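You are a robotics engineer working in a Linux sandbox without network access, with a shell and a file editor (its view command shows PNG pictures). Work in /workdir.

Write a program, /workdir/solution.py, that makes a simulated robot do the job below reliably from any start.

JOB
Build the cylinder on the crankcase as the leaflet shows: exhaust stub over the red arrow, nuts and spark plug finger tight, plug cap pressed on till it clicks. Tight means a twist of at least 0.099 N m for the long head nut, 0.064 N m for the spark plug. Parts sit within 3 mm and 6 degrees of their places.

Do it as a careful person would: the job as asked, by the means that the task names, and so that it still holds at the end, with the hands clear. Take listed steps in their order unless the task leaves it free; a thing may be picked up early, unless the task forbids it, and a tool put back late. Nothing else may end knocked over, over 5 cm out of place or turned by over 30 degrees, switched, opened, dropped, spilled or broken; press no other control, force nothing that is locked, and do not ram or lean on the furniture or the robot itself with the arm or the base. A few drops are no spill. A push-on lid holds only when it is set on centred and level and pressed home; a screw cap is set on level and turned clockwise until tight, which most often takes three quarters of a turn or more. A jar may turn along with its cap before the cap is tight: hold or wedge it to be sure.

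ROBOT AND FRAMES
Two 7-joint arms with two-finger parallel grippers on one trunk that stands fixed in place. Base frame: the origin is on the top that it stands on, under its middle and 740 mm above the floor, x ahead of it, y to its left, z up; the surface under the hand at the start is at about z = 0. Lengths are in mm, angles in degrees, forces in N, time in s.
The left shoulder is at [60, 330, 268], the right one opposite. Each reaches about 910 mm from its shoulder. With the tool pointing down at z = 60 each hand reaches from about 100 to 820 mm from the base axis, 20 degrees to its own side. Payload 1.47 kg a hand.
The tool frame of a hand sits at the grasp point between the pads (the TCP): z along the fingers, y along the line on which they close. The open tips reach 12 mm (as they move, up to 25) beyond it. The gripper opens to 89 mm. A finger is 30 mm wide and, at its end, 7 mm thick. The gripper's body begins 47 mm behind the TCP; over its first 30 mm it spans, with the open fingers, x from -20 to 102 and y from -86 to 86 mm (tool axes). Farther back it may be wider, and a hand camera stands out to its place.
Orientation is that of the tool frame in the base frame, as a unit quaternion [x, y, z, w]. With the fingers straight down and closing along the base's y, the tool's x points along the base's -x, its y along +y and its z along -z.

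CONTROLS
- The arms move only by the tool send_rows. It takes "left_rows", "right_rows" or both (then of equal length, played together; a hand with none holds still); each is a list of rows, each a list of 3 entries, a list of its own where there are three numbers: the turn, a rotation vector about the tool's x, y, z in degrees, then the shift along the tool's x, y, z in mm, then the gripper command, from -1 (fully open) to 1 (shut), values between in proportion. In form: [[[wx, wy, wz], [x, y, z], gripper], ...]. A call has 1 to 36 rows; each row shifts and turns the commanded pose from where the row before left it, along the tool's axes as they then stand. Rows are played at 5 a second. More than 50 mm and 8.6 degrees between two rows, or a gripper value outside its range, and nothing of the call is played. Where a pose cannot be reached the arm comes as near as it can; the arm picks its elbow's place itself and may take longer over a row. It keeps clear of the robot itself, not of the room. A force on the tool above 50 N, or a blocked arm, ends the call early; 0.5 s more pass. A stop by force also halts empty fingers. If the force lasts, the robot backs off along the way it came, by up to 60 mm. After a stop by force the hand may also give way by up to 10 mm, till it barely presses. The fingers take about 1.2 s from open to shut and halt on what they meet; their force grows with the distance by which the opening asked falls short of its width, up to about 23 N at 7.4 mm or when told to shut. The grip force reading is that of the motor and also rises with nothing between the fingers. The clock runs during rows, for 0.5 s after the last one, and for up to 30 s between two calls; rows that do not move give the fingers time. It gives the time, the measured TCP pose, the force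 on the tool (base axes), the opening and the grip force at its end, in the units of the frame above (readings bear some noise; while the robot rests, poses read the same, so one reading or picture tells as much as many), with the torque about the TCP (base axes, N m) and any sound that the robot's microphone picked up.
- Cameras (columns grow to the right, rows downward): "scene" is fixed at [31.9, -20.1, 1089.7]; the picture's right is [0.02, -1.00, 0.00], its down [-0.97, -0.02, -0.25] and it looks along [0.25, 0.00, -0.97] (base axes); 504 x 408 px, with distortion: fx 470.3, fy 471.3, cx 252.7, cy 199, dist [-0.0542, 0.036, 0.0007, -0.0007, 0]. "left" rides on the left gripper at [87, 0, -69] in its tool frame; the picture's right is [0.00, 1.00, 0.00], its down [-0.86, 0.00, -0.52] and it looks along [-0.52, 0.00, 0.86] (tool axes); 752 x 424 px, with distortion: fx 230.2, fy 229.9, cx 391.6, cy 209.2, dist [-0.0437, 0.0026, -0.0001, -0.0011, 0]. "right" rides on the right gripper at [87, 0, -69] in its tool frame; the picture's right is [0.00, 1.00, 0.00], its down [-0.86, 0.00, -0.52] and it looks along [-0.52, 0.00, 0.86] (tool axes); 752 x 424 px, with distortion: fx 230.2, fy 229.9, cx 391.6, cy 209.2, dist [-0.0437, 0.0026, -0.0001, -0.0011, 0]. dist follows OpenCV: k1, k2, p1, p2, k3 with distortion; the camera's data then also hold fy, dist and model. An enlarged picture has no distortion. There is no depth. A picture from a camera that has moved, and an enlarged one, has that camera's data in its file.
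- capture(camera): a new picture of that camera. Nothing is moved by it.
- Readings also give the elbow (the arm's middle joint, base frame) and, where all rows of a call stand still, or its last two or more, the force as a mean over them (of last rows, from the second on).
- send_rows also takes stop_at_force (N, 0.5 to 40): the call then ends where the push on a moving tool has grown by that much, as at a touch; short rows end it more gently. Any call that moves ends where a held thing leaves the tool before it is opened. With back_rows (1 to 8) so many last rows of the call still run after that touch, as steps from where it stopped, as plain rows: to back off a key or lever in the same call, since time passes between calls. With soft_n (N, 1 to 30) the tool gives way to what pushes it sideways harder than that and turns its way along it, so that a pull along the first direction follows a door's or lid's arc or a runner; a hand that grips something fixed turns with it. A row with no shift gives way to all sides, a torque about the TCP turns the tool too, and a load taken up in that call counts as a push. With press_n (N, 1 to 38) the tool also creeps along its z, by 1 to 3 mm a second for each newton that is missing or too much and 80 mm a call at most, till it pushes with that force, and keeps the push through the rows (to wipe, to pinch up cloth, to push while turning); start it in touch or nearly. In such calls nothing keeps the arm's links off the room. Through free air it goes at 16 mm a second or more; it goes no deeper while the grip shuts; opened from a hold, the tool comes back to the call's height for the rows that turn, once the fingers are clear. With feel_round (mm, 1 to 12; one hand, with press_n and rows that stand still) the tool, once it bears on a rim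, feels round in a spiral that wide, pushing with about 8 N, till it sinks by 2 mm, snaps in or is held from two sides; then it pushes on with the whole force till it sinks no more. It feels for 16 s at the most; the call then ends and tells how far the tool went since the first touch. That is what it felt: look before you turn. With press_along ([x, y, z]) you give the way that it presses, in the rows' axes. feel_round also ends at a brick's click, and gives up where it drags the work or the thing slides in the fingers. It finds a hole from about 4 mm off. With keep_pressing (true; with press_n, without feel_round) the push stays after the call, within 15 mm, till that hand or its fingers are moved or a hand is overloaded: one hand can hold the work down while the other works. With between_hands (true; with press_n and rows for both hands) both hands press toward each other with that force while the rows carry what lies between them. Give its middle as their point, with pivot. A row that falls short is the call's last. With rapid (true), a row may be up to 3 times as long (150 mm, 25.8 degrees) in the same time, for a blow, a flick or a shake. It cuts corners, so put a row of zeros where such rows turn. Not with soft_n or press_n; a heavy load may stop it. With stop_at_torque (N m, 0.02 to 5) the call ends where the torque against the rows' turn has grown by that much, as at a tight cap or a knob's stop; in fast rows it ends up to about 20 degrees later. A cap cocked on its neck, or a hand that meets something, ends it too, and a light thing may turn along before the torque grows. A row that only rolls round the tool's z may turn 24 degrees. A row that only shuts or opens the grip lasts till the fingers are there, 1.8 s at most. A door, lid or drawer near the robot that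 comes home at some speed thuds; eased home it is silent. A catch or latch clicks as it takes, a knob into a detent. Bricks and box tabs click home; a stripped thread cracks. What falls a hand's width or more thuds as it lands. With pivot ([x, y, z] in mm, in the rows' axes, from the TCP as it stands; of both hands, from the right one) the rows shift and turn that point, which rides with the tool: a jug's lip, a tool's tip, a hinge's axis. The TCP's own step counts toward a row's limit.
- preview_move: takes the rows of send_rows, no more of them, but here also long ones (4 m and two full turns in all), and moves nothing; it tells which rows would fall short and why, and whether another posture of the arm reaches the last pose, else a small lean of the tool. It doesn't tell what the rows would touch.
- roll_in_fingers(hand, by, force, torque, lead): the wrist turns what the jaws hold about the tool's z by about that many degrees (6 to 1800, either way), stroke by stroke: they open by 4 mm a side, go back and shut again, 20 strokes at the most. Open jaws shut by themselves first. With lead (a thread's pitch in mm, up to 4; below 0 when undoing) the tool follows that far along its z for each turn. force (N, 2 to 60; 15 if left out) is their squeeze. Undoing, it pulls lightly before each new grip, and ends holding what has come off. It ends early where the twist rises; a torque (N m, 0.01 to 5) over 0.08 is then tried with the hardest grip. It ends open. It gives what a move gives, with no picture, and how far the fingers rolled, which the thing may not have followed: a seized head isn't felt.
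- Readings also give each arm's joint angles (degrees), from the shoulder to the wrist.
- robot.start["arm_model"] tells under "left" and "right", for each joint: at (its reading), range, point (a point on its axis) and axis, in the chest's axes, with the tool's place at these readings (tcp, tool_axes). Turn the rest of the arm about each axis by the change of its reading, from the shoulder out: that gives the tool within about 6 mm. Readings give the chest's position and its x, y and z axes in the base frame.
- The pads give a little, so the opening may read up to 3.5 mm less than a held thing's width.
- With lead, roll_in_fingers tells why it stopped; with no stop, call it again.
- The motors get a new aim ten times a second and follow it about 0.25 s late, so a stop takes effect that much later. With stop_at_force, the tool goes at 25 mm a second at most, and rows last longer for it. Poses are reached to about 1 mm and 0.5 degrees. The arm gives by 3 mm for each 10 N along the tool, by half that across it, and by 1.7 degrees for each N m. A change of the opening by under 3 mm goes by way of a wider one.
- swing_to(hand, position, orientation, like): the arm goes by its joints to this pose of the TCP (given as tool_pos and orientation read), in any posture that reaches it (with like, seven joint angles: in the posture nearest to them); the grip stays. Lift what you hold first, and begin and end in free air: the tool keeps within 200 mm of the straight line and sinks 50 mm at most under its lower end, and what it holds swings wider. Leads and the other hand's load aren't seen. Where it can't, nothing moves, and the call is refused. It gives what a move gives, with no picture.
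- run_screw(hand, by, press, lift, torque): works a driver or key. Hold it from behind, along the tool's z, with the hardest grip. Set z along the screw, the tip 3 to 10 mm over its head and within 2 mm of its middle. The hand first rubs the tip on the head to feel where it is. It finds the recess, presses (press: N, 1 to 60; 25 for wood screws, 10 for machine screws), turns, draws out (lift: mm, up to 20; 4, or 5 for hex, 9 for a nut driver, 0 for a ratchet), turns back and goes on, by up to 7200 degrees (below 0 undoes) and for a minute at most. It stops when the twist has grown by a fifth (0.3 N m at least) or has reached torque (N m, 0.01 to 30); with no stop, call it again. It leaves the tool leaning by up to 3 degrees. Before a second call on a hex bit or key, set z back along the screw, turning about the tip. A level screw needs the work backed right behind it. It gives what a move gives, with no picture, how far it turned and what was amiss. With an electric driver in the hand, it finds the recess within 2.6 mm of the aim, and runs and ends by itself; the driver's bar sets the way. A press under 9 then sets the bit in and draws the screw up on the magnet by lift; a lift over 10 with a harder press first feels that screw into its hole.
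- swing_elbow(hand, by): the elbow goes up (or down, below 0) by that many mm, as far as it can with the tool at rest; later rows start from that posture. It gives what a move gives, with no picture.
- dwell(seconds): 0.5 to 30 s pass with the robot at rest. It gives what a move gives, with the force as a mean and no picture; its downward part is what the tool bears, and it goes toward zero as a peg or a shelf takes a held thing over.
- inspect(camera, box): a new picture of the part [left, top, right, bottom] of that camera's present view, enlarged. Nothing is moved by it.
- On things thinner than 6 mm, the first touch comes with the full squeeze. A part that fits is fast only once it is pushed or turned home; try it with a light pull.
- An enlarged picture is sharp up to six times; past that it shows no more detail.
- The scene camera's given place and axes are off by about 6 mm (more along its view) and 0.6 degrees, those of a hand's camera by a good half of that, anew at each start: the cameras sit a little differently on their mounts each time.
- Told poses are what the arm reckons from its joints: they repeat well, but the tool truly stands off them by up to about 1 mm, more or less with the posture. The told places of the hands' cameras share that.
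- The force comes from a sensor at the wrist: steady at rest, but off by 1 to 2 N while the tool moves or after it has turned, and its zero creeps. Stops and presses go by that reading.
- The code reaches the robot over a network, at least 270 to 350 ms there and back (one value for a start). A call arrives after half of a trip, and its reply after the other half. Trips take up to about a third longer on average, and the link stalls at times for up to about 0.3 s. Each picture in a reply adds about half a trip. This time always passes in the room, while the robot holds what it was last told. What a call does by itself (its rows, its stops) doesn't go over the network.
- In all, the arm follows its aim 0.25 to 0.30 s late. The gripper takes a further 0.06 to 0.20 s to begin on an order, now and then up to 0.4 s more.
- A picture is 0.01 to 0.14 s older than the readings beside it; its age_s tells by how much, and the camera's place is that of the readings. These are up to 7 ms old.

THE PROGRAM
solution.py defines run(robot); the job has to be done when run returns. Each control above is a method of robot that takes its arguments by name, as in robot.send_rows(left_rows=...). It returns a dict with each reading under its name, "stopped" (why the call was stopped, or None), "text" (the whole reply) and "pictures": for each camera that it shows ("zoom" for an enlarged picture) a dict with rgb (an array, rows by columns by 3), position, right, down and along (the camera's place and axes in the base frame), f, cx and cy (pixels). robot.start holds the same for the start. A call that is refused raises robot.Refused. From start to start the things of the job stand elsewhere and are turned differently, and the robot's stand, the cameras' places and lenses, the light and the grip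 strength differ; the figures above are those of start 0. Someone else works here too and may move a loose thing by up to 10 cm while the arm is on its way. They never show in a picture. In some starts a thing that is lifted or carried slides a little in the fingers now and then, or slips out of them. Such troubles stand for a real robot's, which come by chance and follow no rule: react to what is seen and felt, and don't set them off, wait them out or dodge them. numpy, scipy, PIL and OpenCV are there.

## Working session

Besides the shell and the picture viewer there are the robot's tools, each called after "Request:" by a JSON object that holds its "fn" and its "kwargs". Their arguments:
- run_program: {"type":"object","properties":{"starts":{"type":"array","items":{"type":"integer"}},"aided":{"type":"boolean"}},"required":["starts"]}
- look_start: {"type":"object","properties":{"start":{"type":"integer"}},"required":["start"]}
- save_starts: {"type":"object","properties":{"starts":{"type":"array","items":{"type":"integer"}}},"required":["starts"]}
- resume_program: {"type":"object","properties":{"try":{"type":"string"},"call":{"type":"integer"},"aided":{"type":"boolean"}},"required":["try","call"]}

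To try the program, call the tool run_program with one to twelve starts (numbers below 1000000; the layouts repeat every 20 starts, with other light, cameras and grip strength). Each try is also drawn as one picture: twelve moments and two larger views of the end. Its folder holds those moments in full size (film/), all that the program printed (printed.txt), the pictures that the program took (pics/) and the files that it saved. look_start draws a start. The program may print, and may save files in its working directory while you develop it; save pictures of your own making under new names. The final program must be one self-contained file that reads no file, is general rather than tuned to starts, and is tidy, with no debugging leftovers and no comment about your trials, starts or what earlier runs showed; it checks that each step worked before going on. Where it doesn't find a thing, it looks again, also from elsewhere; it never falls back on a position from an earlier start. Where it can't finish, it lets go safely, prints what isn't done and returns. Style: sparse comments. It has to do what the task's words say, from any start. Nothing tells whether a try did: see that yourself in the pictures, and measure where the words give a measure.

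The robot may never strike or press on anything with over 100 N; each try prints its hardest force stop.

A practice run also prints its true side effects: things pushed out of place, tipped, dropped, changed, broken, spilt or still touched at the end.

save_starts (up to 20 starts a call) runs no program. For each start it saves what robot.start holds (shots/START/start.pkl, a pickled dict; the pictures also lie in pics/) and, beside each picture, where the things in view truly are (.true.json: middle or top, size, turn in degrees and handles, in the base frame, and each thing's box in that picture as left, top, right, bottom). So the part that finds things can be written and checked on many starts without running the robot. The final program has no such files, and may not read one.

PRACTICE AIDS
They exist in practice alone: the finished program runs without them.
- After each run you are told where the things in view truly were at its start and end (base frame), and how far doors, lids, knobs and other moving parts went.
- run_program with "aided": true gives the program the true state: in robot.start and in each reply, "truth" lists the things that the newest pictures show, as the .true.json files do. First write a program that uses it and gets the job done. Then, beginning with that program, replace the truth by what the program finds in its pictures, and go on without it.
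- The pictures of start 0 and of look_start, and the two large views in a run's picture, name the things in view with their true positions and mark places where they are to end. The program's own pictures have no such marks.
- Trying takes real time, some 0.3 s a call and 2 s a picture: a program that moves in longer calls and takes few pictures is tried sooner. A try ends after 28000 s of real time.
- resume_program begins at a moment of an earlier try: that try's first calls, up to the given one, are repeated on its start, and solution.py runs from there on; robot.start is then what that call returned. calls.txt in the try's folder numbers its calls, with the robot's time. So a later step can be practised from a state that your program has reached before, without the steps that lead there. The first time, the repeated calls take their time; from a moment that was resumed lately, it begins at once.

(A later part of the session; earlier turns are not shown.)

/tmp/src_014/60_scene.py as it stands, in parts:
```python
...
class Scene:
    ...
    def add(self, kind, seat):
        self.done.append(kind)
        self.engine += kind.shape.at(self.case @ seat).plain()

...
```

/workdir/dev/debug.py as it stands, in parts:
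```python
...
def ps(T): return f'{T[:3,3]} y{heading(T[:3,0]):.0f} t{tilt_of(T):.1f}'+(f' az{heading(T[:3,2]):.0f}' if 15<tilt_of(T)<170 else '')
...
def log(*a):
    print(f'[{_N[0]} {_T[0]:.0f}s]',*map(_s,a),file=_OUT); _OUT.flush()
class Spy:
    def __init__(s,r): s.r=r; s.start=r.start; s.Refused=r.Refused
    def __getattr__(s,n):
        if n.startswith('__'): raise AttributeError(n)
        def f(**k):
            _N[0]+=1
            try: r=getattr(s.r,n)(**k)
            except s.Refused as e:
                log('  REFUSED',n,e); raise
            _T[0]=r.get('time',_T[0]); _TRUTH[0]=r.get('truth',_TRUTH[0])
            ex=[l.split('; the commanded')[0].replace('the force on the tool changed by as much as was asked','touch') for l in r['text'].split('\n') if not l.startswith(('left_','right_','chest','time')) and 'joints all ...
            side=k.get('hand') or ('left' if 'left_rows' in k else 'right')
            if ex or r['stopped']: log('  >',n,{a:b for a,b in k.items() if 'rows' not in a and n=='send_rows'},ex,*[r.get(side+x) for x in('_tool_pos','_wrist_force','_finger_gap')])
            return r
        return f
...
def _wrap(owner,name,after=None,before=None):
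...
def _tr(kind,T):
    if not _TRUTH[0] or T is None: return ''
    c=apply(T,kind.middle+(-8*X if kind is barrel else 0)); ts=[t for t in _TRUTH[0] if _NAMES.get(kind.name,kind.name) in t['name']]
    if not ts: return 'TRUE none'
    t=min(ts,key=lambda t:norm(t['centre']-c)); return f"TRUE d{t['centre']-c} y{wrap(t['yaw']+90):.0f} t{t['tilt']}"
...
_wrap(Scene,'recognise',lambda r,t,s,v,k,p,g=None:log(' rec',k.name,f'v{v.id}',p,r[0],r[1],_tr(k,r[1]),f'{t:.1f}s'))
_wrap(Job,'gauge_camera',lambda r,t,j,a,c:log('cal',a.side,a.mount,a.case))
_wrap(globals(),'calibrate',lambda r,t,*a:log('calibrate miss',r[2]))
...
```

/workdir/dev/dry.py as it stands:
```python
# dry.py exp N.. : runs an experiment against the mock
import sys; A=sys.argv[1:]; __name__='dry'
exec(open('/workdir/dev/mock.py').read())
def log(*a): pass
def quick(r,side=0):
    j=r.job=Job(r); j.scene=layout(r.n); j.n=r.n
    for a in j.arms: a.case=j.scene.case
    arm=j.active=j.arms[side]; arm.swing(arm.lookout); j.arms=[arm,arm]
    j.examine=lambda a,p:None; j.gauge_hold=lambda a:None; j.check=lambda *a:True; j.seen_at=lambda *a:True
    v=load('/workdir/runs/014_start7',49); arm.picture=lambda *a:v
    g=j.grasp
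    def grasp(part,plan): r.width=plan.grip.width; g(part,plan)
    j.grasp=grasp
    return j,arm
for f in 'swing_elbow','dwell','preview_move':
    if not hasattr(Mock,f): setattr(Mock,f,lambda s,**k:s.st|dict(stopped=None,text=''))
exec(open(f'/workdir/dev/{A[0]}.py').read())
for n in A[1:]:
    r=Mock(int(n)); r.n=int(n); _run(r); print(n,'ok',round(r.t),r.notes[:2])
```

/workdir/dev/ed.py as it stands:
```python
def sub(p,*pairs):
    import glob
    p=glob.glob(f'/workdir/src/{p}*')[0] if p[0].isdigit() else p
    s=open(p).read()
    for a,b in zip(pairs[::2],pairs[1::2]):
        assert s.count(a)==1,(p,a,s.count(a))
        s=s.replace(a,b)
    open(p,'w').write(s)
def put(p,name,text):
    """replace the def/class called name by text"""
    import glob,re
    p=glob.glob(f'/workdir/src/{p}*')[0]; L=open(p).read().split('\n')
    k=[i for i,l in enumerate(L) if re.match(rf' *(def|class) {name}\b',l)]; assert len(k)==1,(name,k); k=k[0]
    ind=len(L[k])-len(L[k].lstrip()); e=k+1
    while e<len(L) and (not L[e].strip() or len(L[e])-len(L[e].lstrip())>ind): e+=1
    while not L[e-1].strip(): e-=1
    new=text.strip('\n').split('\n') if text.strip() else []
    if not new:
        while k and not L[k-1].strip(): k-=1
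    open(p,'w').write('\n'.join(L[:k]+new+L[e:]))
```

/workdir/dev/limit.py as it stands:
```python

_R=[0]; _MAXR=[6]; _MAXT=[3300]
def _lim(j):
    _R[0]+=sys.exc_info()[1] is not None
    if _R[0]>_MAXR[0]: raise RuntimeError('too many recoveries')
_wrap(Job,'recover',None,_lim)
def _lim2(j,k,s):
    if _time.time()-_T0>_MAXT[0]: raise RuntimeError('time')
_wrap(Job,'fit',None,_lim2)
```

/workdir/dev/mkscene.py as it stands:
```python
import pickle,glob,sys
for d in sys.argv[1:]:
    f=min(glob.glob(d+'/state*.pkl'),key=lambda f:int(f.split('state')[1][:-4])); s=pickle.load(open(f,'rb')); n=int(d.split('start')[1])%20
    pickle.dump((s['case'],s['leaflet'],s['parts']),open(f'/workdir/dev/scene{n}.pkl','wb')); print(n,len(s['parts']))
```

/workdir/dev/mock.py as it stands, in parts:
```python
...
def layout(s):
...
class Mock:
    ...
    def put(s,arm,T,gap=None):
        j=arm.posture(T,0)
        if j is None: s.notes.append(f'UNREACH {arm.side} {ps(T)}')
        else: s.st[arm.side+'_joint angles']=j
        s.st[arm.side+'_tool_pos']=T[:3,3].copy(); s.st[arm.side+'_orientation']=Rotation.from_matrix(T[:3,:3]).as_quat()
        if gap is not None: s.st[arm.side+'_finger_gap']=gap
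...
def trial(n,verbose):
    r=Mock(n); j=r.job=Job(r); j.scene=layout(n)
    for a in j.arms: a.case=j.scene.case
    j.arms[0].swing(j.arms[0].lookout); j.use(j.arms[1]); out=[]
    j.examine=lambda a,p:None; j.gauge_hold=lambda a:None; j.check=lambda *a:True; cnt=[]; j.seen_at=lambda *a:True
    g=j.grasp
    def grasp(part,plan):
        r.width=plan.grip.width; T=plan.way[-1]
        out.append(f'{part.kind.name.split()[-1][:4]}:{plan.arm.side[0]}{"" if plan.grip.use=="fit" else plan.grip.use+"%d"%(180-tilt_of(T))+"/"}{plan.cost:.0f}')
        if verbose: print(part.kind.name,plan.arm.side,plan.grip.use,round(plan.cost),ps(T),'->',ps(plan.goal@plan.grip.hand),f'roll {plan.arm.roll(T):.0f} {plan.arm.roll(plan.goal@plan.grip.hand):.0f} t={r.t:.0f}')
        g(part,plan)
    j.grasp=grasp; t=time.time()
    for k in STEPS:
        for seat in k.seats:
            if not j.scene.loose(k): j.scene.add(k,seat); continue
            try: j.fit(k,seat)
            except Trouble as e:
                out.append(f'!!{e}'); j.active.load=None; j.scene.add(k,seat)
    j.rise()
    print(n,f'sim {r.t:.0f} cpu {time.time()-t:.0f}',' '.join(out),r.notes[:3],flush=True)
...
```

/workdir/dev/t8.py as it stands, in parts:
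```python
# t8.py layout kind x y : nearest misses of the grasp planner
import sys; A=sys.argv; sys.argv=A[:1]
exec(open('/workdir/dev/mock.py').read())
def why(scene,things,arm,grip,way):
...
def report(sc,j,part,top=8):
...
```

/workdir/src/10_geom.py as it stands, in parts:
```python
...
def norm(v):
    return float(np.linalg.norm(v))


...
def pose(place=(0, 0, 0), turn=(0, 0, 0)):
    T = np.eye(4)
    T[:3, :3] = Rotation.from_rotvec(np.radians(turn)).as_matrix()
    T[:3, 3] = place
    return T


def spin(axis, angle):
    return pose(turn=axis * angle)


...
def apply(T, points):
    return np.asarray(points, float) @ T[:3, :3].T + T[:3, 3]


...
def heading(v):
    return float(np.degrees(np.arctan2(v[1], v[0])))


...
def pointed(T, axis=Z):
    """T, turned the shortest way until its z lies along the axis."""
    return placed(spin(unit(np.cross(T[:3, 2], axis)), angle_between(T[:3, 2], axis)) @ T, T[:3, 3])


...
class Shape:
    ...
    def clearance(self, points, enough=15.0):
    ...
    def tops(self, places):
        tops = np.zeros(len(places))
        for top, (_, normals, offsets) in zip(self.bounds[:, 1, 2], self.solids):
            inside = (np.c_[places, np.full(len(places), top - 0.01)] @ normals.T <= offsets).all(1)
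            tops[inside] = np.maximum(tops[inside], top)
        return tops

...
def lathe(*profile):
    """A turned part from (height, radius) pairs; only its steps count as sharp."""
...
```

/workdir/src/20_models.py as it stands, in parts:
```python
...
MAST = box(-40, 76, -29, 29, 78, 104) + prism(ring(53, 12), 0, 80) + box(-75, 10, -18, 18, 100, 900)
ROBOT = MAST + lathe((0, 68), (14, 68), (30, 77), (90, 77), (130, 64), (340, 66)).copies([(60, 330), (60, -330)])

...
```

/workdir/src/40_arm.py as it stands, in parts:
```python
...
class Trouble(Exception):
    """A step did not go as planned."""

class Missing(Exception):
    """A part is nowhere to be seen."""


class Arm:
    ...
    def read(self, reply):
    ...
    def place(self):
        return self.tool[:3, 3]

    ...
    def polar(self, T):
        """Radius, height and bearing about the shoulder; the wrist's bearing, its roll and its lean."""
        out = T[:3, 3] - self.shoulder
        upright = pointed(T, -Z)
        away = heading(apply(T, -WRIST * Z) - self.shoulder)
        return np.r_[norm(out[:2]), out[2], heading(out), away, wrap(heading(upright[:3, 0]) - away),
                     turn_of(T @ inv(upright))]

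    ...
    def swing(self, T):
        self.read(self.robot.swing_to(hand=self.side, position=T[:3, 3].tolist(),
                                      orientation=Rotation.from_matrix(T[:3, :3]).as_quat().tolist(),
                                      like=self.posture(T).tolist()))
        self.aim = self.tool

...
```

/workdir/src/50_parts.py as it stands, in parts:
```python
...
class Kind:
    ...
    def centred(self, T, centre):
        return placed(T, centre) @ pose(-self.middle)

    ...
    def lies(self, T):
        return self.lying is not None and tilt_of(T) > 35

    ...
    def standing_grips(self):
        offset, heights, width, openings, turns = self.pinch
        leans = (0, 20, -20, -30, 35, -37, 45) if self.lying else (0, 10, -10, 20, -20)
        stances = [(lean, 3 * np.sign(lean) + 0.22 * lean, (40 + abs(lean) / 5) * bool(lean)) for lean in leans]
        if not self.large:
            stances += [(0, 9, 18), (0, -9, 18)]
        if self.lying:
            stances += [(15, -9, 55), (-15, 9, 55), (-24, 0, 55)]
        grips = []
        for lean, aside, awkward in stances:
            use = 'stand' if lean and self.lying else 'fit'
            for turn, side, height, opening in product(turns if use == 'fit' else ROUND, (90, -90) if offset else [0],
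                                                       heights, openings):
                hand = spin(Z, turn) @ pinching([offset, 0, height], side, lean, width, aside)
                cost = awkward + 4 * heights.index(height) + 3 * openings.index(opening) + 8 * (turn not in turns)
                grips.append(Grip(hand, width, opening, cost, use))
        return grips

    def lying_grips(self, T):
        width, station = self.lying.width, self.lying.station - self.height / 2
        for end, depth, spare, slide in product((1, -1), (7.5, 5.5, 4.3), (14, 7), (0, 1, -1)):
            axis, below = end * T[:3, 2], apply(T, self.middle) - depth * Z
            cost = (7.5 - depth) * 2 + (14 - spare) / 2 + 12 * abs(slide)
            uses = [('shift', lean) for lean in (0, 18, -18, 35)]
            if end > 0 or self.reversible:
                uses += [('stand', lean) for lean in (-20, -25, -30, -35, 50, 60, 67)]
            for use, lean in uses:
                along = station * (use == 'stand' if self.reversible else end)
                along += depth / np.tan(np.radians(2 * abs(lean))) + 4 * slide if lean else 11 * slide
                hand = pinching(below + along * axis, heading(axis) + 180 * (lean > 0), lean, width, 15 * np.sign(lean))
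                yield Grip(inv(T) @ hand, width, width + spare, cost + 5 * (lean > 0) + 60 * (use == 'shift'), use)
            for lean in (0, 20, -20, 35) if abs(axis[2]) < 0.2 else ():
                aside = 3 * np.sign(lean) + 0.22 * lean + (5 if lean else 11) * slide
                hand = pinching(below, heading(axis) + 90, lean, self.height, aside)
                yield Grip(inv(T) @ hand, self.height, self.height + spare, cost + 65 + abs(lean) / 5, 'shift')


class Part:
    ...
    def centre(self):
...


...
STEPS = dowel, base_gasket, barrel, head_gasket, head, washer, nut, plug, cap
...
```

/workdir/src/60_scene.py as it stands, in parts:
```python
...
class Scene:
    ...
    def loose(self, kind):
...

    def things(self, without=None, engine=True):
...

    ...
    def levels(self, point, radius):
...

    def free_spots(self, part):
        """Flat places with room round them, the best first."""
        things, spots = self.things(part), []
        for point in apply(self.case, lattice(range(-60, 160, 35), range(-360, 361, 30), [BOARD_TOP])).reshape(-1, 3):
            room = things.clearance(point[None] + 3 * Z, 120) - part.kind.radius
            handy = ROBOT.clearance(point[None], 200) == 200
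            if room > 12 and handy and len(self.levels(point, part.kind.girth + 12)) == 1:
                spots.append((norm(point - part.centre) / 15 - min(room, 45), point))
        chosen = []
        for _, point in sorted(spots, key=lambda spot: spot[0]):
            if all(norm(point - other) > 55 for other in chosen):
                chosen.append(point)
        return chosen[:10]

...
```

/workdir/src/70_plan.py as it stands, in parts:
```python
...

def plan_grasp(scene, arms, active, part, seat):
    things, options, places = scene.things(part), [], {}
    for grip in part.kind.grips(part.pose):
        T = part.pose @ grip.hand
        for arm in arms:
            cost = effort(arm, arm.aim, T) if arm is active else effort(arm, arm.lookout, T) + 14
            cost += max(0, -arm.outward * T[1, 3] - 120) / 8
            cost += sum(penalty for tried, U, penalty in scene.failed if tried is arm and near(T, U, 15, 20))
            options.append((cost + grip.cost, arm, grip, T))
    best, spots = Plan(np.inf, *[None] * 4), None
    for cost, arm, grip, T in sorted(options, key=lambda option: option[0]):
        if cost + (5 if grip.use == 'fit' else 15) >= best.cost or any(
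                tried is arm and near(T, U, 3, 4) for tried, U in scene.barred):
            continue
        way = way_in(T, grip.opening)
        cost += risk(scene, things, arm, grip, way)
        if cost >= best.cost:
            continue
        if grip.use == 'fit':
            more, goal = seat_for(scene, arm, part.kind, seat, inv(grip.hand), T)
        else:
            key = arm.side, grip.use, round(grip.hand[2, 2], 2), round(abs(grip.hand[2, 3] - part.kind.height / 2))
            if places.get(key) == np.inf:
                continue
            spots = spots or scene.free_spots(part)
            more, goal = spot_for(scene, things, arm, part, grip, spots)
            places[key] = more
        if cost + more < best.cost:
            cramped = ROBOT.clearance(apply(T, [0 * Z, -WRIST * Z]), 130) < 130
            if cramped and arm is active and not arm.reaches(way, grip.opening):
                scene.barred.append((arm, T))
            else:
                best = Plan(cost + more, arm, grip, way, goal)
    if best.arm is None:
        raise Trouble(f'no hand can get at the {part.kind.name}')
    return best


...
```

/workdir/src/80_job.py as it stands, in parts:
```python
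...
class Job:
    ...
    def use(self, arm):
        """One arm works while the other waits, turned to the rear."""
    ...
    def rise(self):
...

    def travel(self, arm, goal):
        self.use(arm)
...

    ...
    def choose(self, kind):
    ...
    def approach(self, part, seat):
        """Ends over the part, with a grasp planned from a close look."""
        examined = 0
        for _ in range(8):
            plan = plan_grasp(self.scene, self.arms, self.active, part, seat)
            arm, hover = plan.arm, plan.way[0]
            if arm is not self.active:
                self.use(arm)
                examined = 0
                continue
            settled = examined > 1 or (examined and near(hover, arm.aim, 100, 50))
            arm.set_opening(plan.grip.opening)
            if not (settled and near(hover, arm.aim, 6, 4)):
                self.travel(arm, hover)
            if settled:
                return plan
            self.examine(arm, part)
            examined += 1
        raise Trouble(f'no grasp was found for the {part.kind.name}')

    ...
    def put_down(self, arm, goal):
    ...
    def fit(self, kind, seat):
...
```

```bash
cd /workdir && python3 - <<'E'
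exec(open('dev/ed.py').read())
sub('20',"lathe((0, 68), (14, 68), (30, 77), (90, 77), (130, 64), (340, 66))","lathe((0, 66), (14, 66), (30, 72), (90, 72), (130, 62), (340, 66))")
sub('50',"(14, 7), (0, 1, -1)):","(14, 7), (0, 1, -1, 1.5, -1.5)):","if lean else 11 * slide","if lean else 9.5 * slide","(5 if lean else 11) * slide","(5 if lean else 8) * slide",
"(-24, 0, 55)]","(-20, 5, 55), (-24, 0, 55)]")
sub('60',"spots.append((norm(point - part.centre) / 15 - min(room, 45), point))","spots.append((abs(norm(point - part.centre) - 150) / 15 - min(room, 45), point))")
sub('70',"""def plan_grasp(scene, arms, active, part, seat):
""",'''def plan_grasp(scene, arms, active, part, seat):
    """The best way to take the part, for its seat or, without one, to a free place."""
''',"""        if grip.use == 'fit':
            more""","""        if grip.use == 'fit' and seat is not None:
            more""","""    if best.arm is None:
        raise Trouble(f'no hand can get at the {part.kind.name}')
""","""    if best.arm is None:
        raise HemmedIn(f'no hand can get at the {part.kind.name}')
""")
sub('40','''class Missing(Exception):''','''class HemmedIn(Trouble):
    """There is no room to grasp a part."""


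class Missing(Exception):''')
put('80','take','''
    def make_room(self, part):
        """Moves the part's nearest neighbour out of the way."""
        gaps = {other: norm(other.centre - part.centre) - other.kind.girth - other.kind.height
                for other in self.scene.parts if other is not part and other.kind.height > 2}
        for other in sorted((other for other in gaps if gaps[other] < 60), key=gaps.get):
            try:
                plan = self.approach(other, None)
            except HemmedIn:
                continue
            self.grasp(other, plan)
            self.put_down(plan.arm, plan.goal)
            return True
        return False

    def take(self, kind, seat):
        """Ends with a part in a hand, held so that it can go on its seat."""
        part = self.choose(kind)
        for _ in range(6):
            if abs(self.active.joints[2]) > 45:
                self.rise()
                self.active.swing(self.active.lookout)
            try:
                plan = self.approach(part, seat)
            except HemmedIn:
                if any(other.tries < part.tries for other in self.scene.loose(kind)) or not self.make_room(part):
                    raise
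                continue
            self.grasp(part, plan)
            if plan.grip.use == 'fit':
                return plan.arm, plan.goal
            self.put_down(plan.arm, plan.goal)
        raise Trouble(f'the {kind.name} would not stand')
''')
sub('dev/mock.py',"""            try: j.fit(k,seat)
""","""            try:
                try: j.fit(k,seat)
                except HemmedIn: out.append('H'); j.fit(k,seat)
""","j.examine=lambda a,p:None;","j.search=lambda *a:None; j.examine=lambda a,p:None;")
sub('dev/dry.py',"j.examine=lambda a,p:None;","j.search=lambda *a:None; j.examine=lambda a,p:None;")
E
cat > dev/rnd.py <<'E'
# rnd.py seed count mode(move|drop): one part put somewhere else, can it be taken?
import sys; A=sys.argv; sys.argv=A[:1]; __name__='x'
src=open('/workdir/dev/t8.py').read().replace("import sys; A=sys.argv; sys.argv=A[:1]",""); exec(src)
def case_(seed,mode):
    rng=np.random.default_rng(seed); n=int(rng.integers(20)); r=Mock(n); j=r.job=Job(r); sc=j.scene=layout(n)
    for a in j.arms: a.case=sc.case
    part=sc.parts[rng.integers(len(sc.parts))]; k=part.kind
    for kk in STEPS[:STEPS.index(k)]:
        sc.parts=[p for p in sc.parts if p.kind is not kk]; [sc.add(kk,s) for s in kk.seats]
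    sc.parts=[p for p in sc.parts if p.kind is not k or p is part]; th=sc.things(part); c0=part.centre
    for _ in range(300):
        d=apply(spin(Z,rng.uniform(0,360)),X*rng.uniform(20,100)); c=c0+d; R=pointed(part.pose) if not k.lies(part.pose) else spin(Z,heading(part.pose[:3,2]))@spin(Y,k.lying.tilts[0])
        if mode=='drop':
            c=c+(sc.case[:3,3]-c0)*rng.uniform(); R=spin(Z,rng.uniform(0,360))@spin(X,k.lying.tilts[0] if k.lying else 0)
        T=k.centred(R,c); pts=apply(T,k.skin); lv=np.unique(sc.ground.tops(pts[:,:2]))
        T=k.centred(R,[*c[:2],lv[0]+(k.lying.height if k.lies(R) else k.height/2)])
        if len(lv)==1 and len(sc.levels(c,k.girth*.7))==1 and th.clearance(apply(T,k.skin))>(8 if mode=='move' else 0): break
    else: return None
    part.pose=T; return n,r,j,sc,part
if len(A)>4:
    n,r,j,sc,part=case_(int(A[1]),A[3]); report(sc,j,part)
else:
  bad=tot=0
  for seed in range(int(A[1]),int(A[1])+int(A[2])):
    c=case_(seed,A[3])
    if not c: continue
    n,r,j,sc,part=c; where=(part.centre.round(),(part.centre-sc.case[:3,3]).round()[:2],round(heading(part.pose[:3,2])) if part.kind.lies(part.pose) else '')
    j.arms[0].swing(j.arms[0].lookout); j.use(j.arms[1]); j.search=j.examine=lambda *a:None; g=j.grasp
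    def grasp(p,plan): r.width=plan.grip.width; g(p,plan)
    j.grasp=grasp; tot+=1
    try: j.take(part.kind,part.kind.seats[0])
    except Trouble as e: bad+=1; print(seed,n,part.kind.name,*where,str(e)[:22],flush=True)
  print(A[3],bad,'of',tot)
E
(python3 dev/mock.py 11 16 19; python3 dev/rnd.py 0 100 move) > /tmp/b.txt 2>&1 & python3 dev/rnd.py 0 70 drop; wait; cat /tmp/b.txt
```

```text
22 15 washer [381.   3.  11.] [ 81. -37.]  no hand can get at the
27 0 spark plug [ 215. -109.   19.] [ -35. -100.] -179 there is no clear way 
45 18 dowel [197.  28.   5.] [-103.  -12.] 94 no hand can get at the
56 7 washer [387. -15.  11.] [ 87. -56.]  no hand can get at the
drop 4 of 70
11 sim 925 cpu 49 dowe:l30 dowe:l8 gask:r28 barr:r8 gask:l1 head:r13 wash:r0 wash:r10 wash:l11 wash:l22 nut:r28 nut:r3 nut:r6 nut:rshift18/103 nut:rstand30/33 nut:r0 plug:l20 cap:l13 []
16 sim 998 cpu 69 dowe:rstand37/61 dowe:r8 dowe:lstand24/92 dowe:l9 gask:r23 barr:r3 gask:l1 head:r5 wash:l10 wash:l16 wash:l22 wash:l27 nut:l9 nut:l8 nut:rstand20/49 nut:r1 nut:r3 plug:r3 cap:rshift0/86 cap:rstand30/0 cap:r14 []
19 sim 878 cpu 55 dowe:r14 dowe:r8 gask:r16 barr:r0 gask:l1 head:r0 wash:l9 wash:l16 wash:l23 wash:l65 nut:l13 nut:l7 nut:r18 cap:rstand19/56 nut:rstand30/31 nut:r2 plug:r9 cap:r0 []
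42 1 washer [ 178. -322.    1.] [-122. -264.]  no hand can get at the
move 1 of 100
```

```bash
cd /workdir && for d in runs/018_*; do echo $d $(stat -c %y $d/v001.pkl | cut -c12-19) $(stat -c %y $d/film.png | cut -c12-19) $(tail -1 $d/out.txt); done; ls runs/018_start57 | grep -v pkl; cat > /tmp/a.py <<'E'
import sys; sys.argv=['x','0','0','drop']
exec(open('/workdir/dev/rnd.py').read())
n,r,j,sc,part=case_(27,'drop')
j.arms[0].swing(j.arms[0].lookout); j.use(j.arms[1]); j.search=j.examine=lambda *a:None; g=j.grasp
def grasp(p,plan): r.width=plan.grip.width; print('grasp',plan.arm.side,plan.grip.use,ps(plan.way[-1])); g(p,plan)
j.grasp=grasp
r0=route
def route(s,a,g):
    print('route',ps(a.aim),'->',ps(g),a.polar(a.aim),a.polar(g)); return r0(s,a,g)
j.take(part.kind,part.kind.seats[0])
E
python3 /tmp/a.py 2>&1 | grep -v "^ " | tail -6
```

```text
runs/018_start40 03:12:35 00:00:00 [91 235s] end real 315
runs/018_start42 03:13:07 00:00:00 [43 76s] end real 136
runs/018_start43 03:13:12 00:00:00 [62 145s] end real 227
runs/018_start44 03:12:34 00:00:00 [38 74s] end real 131
runs/018_start46 03:12:31 00:00:00 [42 72s] end real 138
runs/018_start47 03:12:02 00:00:00 [95 257s] end real 383
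runs/018_start49 03:12:00 00:00:00 [82 196s] end real 270
runs/018_start51 03:12:00 00:00:00 [82 202s] end real 302
runs/018_start53 03:12:35 00:00:00 [86 196s] end real 285
runs/018_start57 03:12:00 00:00:00 [309 845s] end real 2071
runs/018_start59 03:13:12 00:00:00 [41 72s] end real 139
calls.txt
film
film.png
out.txt
pics
printed.txt
solution.py
drop 0 of 0
route [390. 210. 400.] yaw 0.0 tilt 180.0 -> [ 170.83 -110.36  116.89] yaw -178.7 tilt 150.0 [351.31 132.   -19.99 -19.99  19.99   0.     0.     0.  ] [ 454.25 -151.11  -75.86  -91.62  -87.11    0.67  -29.99   -0.  ]
Traceback (most recent call last):
x.Trouble: there is no clear way for the left arm
```

```bash
cd /workdir && python3 - <<'E'
exec(open('dev/ed.py').read())
sub('80',"""                self.travel(arm, hover)
            if settled:""","""                self.scene.failed.append((arm, plan.way[-1], 80))
                self.travel(arm, hover)
                self.scene.failed.pop()
            if settled:""")
sub('dev/debug.py',"'chest','time'))","'chest','time','head pan'))","if ex or r['stopped']:","ex=[l for l in ex if not l.startswith(('hardest','stops so')) or (l not in _SEEN and not _SEEN.add(l))]\n            if ex or r['stopped']:","class Spy:","_SEEN=set()\nclass Spy:",
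"_wrap(Job,'gauge_camera'","_wrap(Scene,'triangulated',lambda r,t,s,k,v,p:log(' tri',r,_tr(k,r)))\n_wrap(Job,'gauge_camera'")
sub('dev/limit.py',"_MAXR=[6]; _MAXT=[3300]","_MAXR=[8]; _MAXT=[4500]")
E
python3 dev/mock.py 2 | tail -1 && python3 dev/build.py debug limit
```

```text
2 sim 908 cpu 27 dowe:r20 dowe:l36 gask:r22 barr:r1 gask:l1 head:r5 wash:r9 wash:l10 wash:l17 wash:l26 nut:l9 nut:l9 nut:r0 nut:rstand37/65 nut:r4 plug:r3 cap:rstand20/61 cap:r0 []
1795 lines
```

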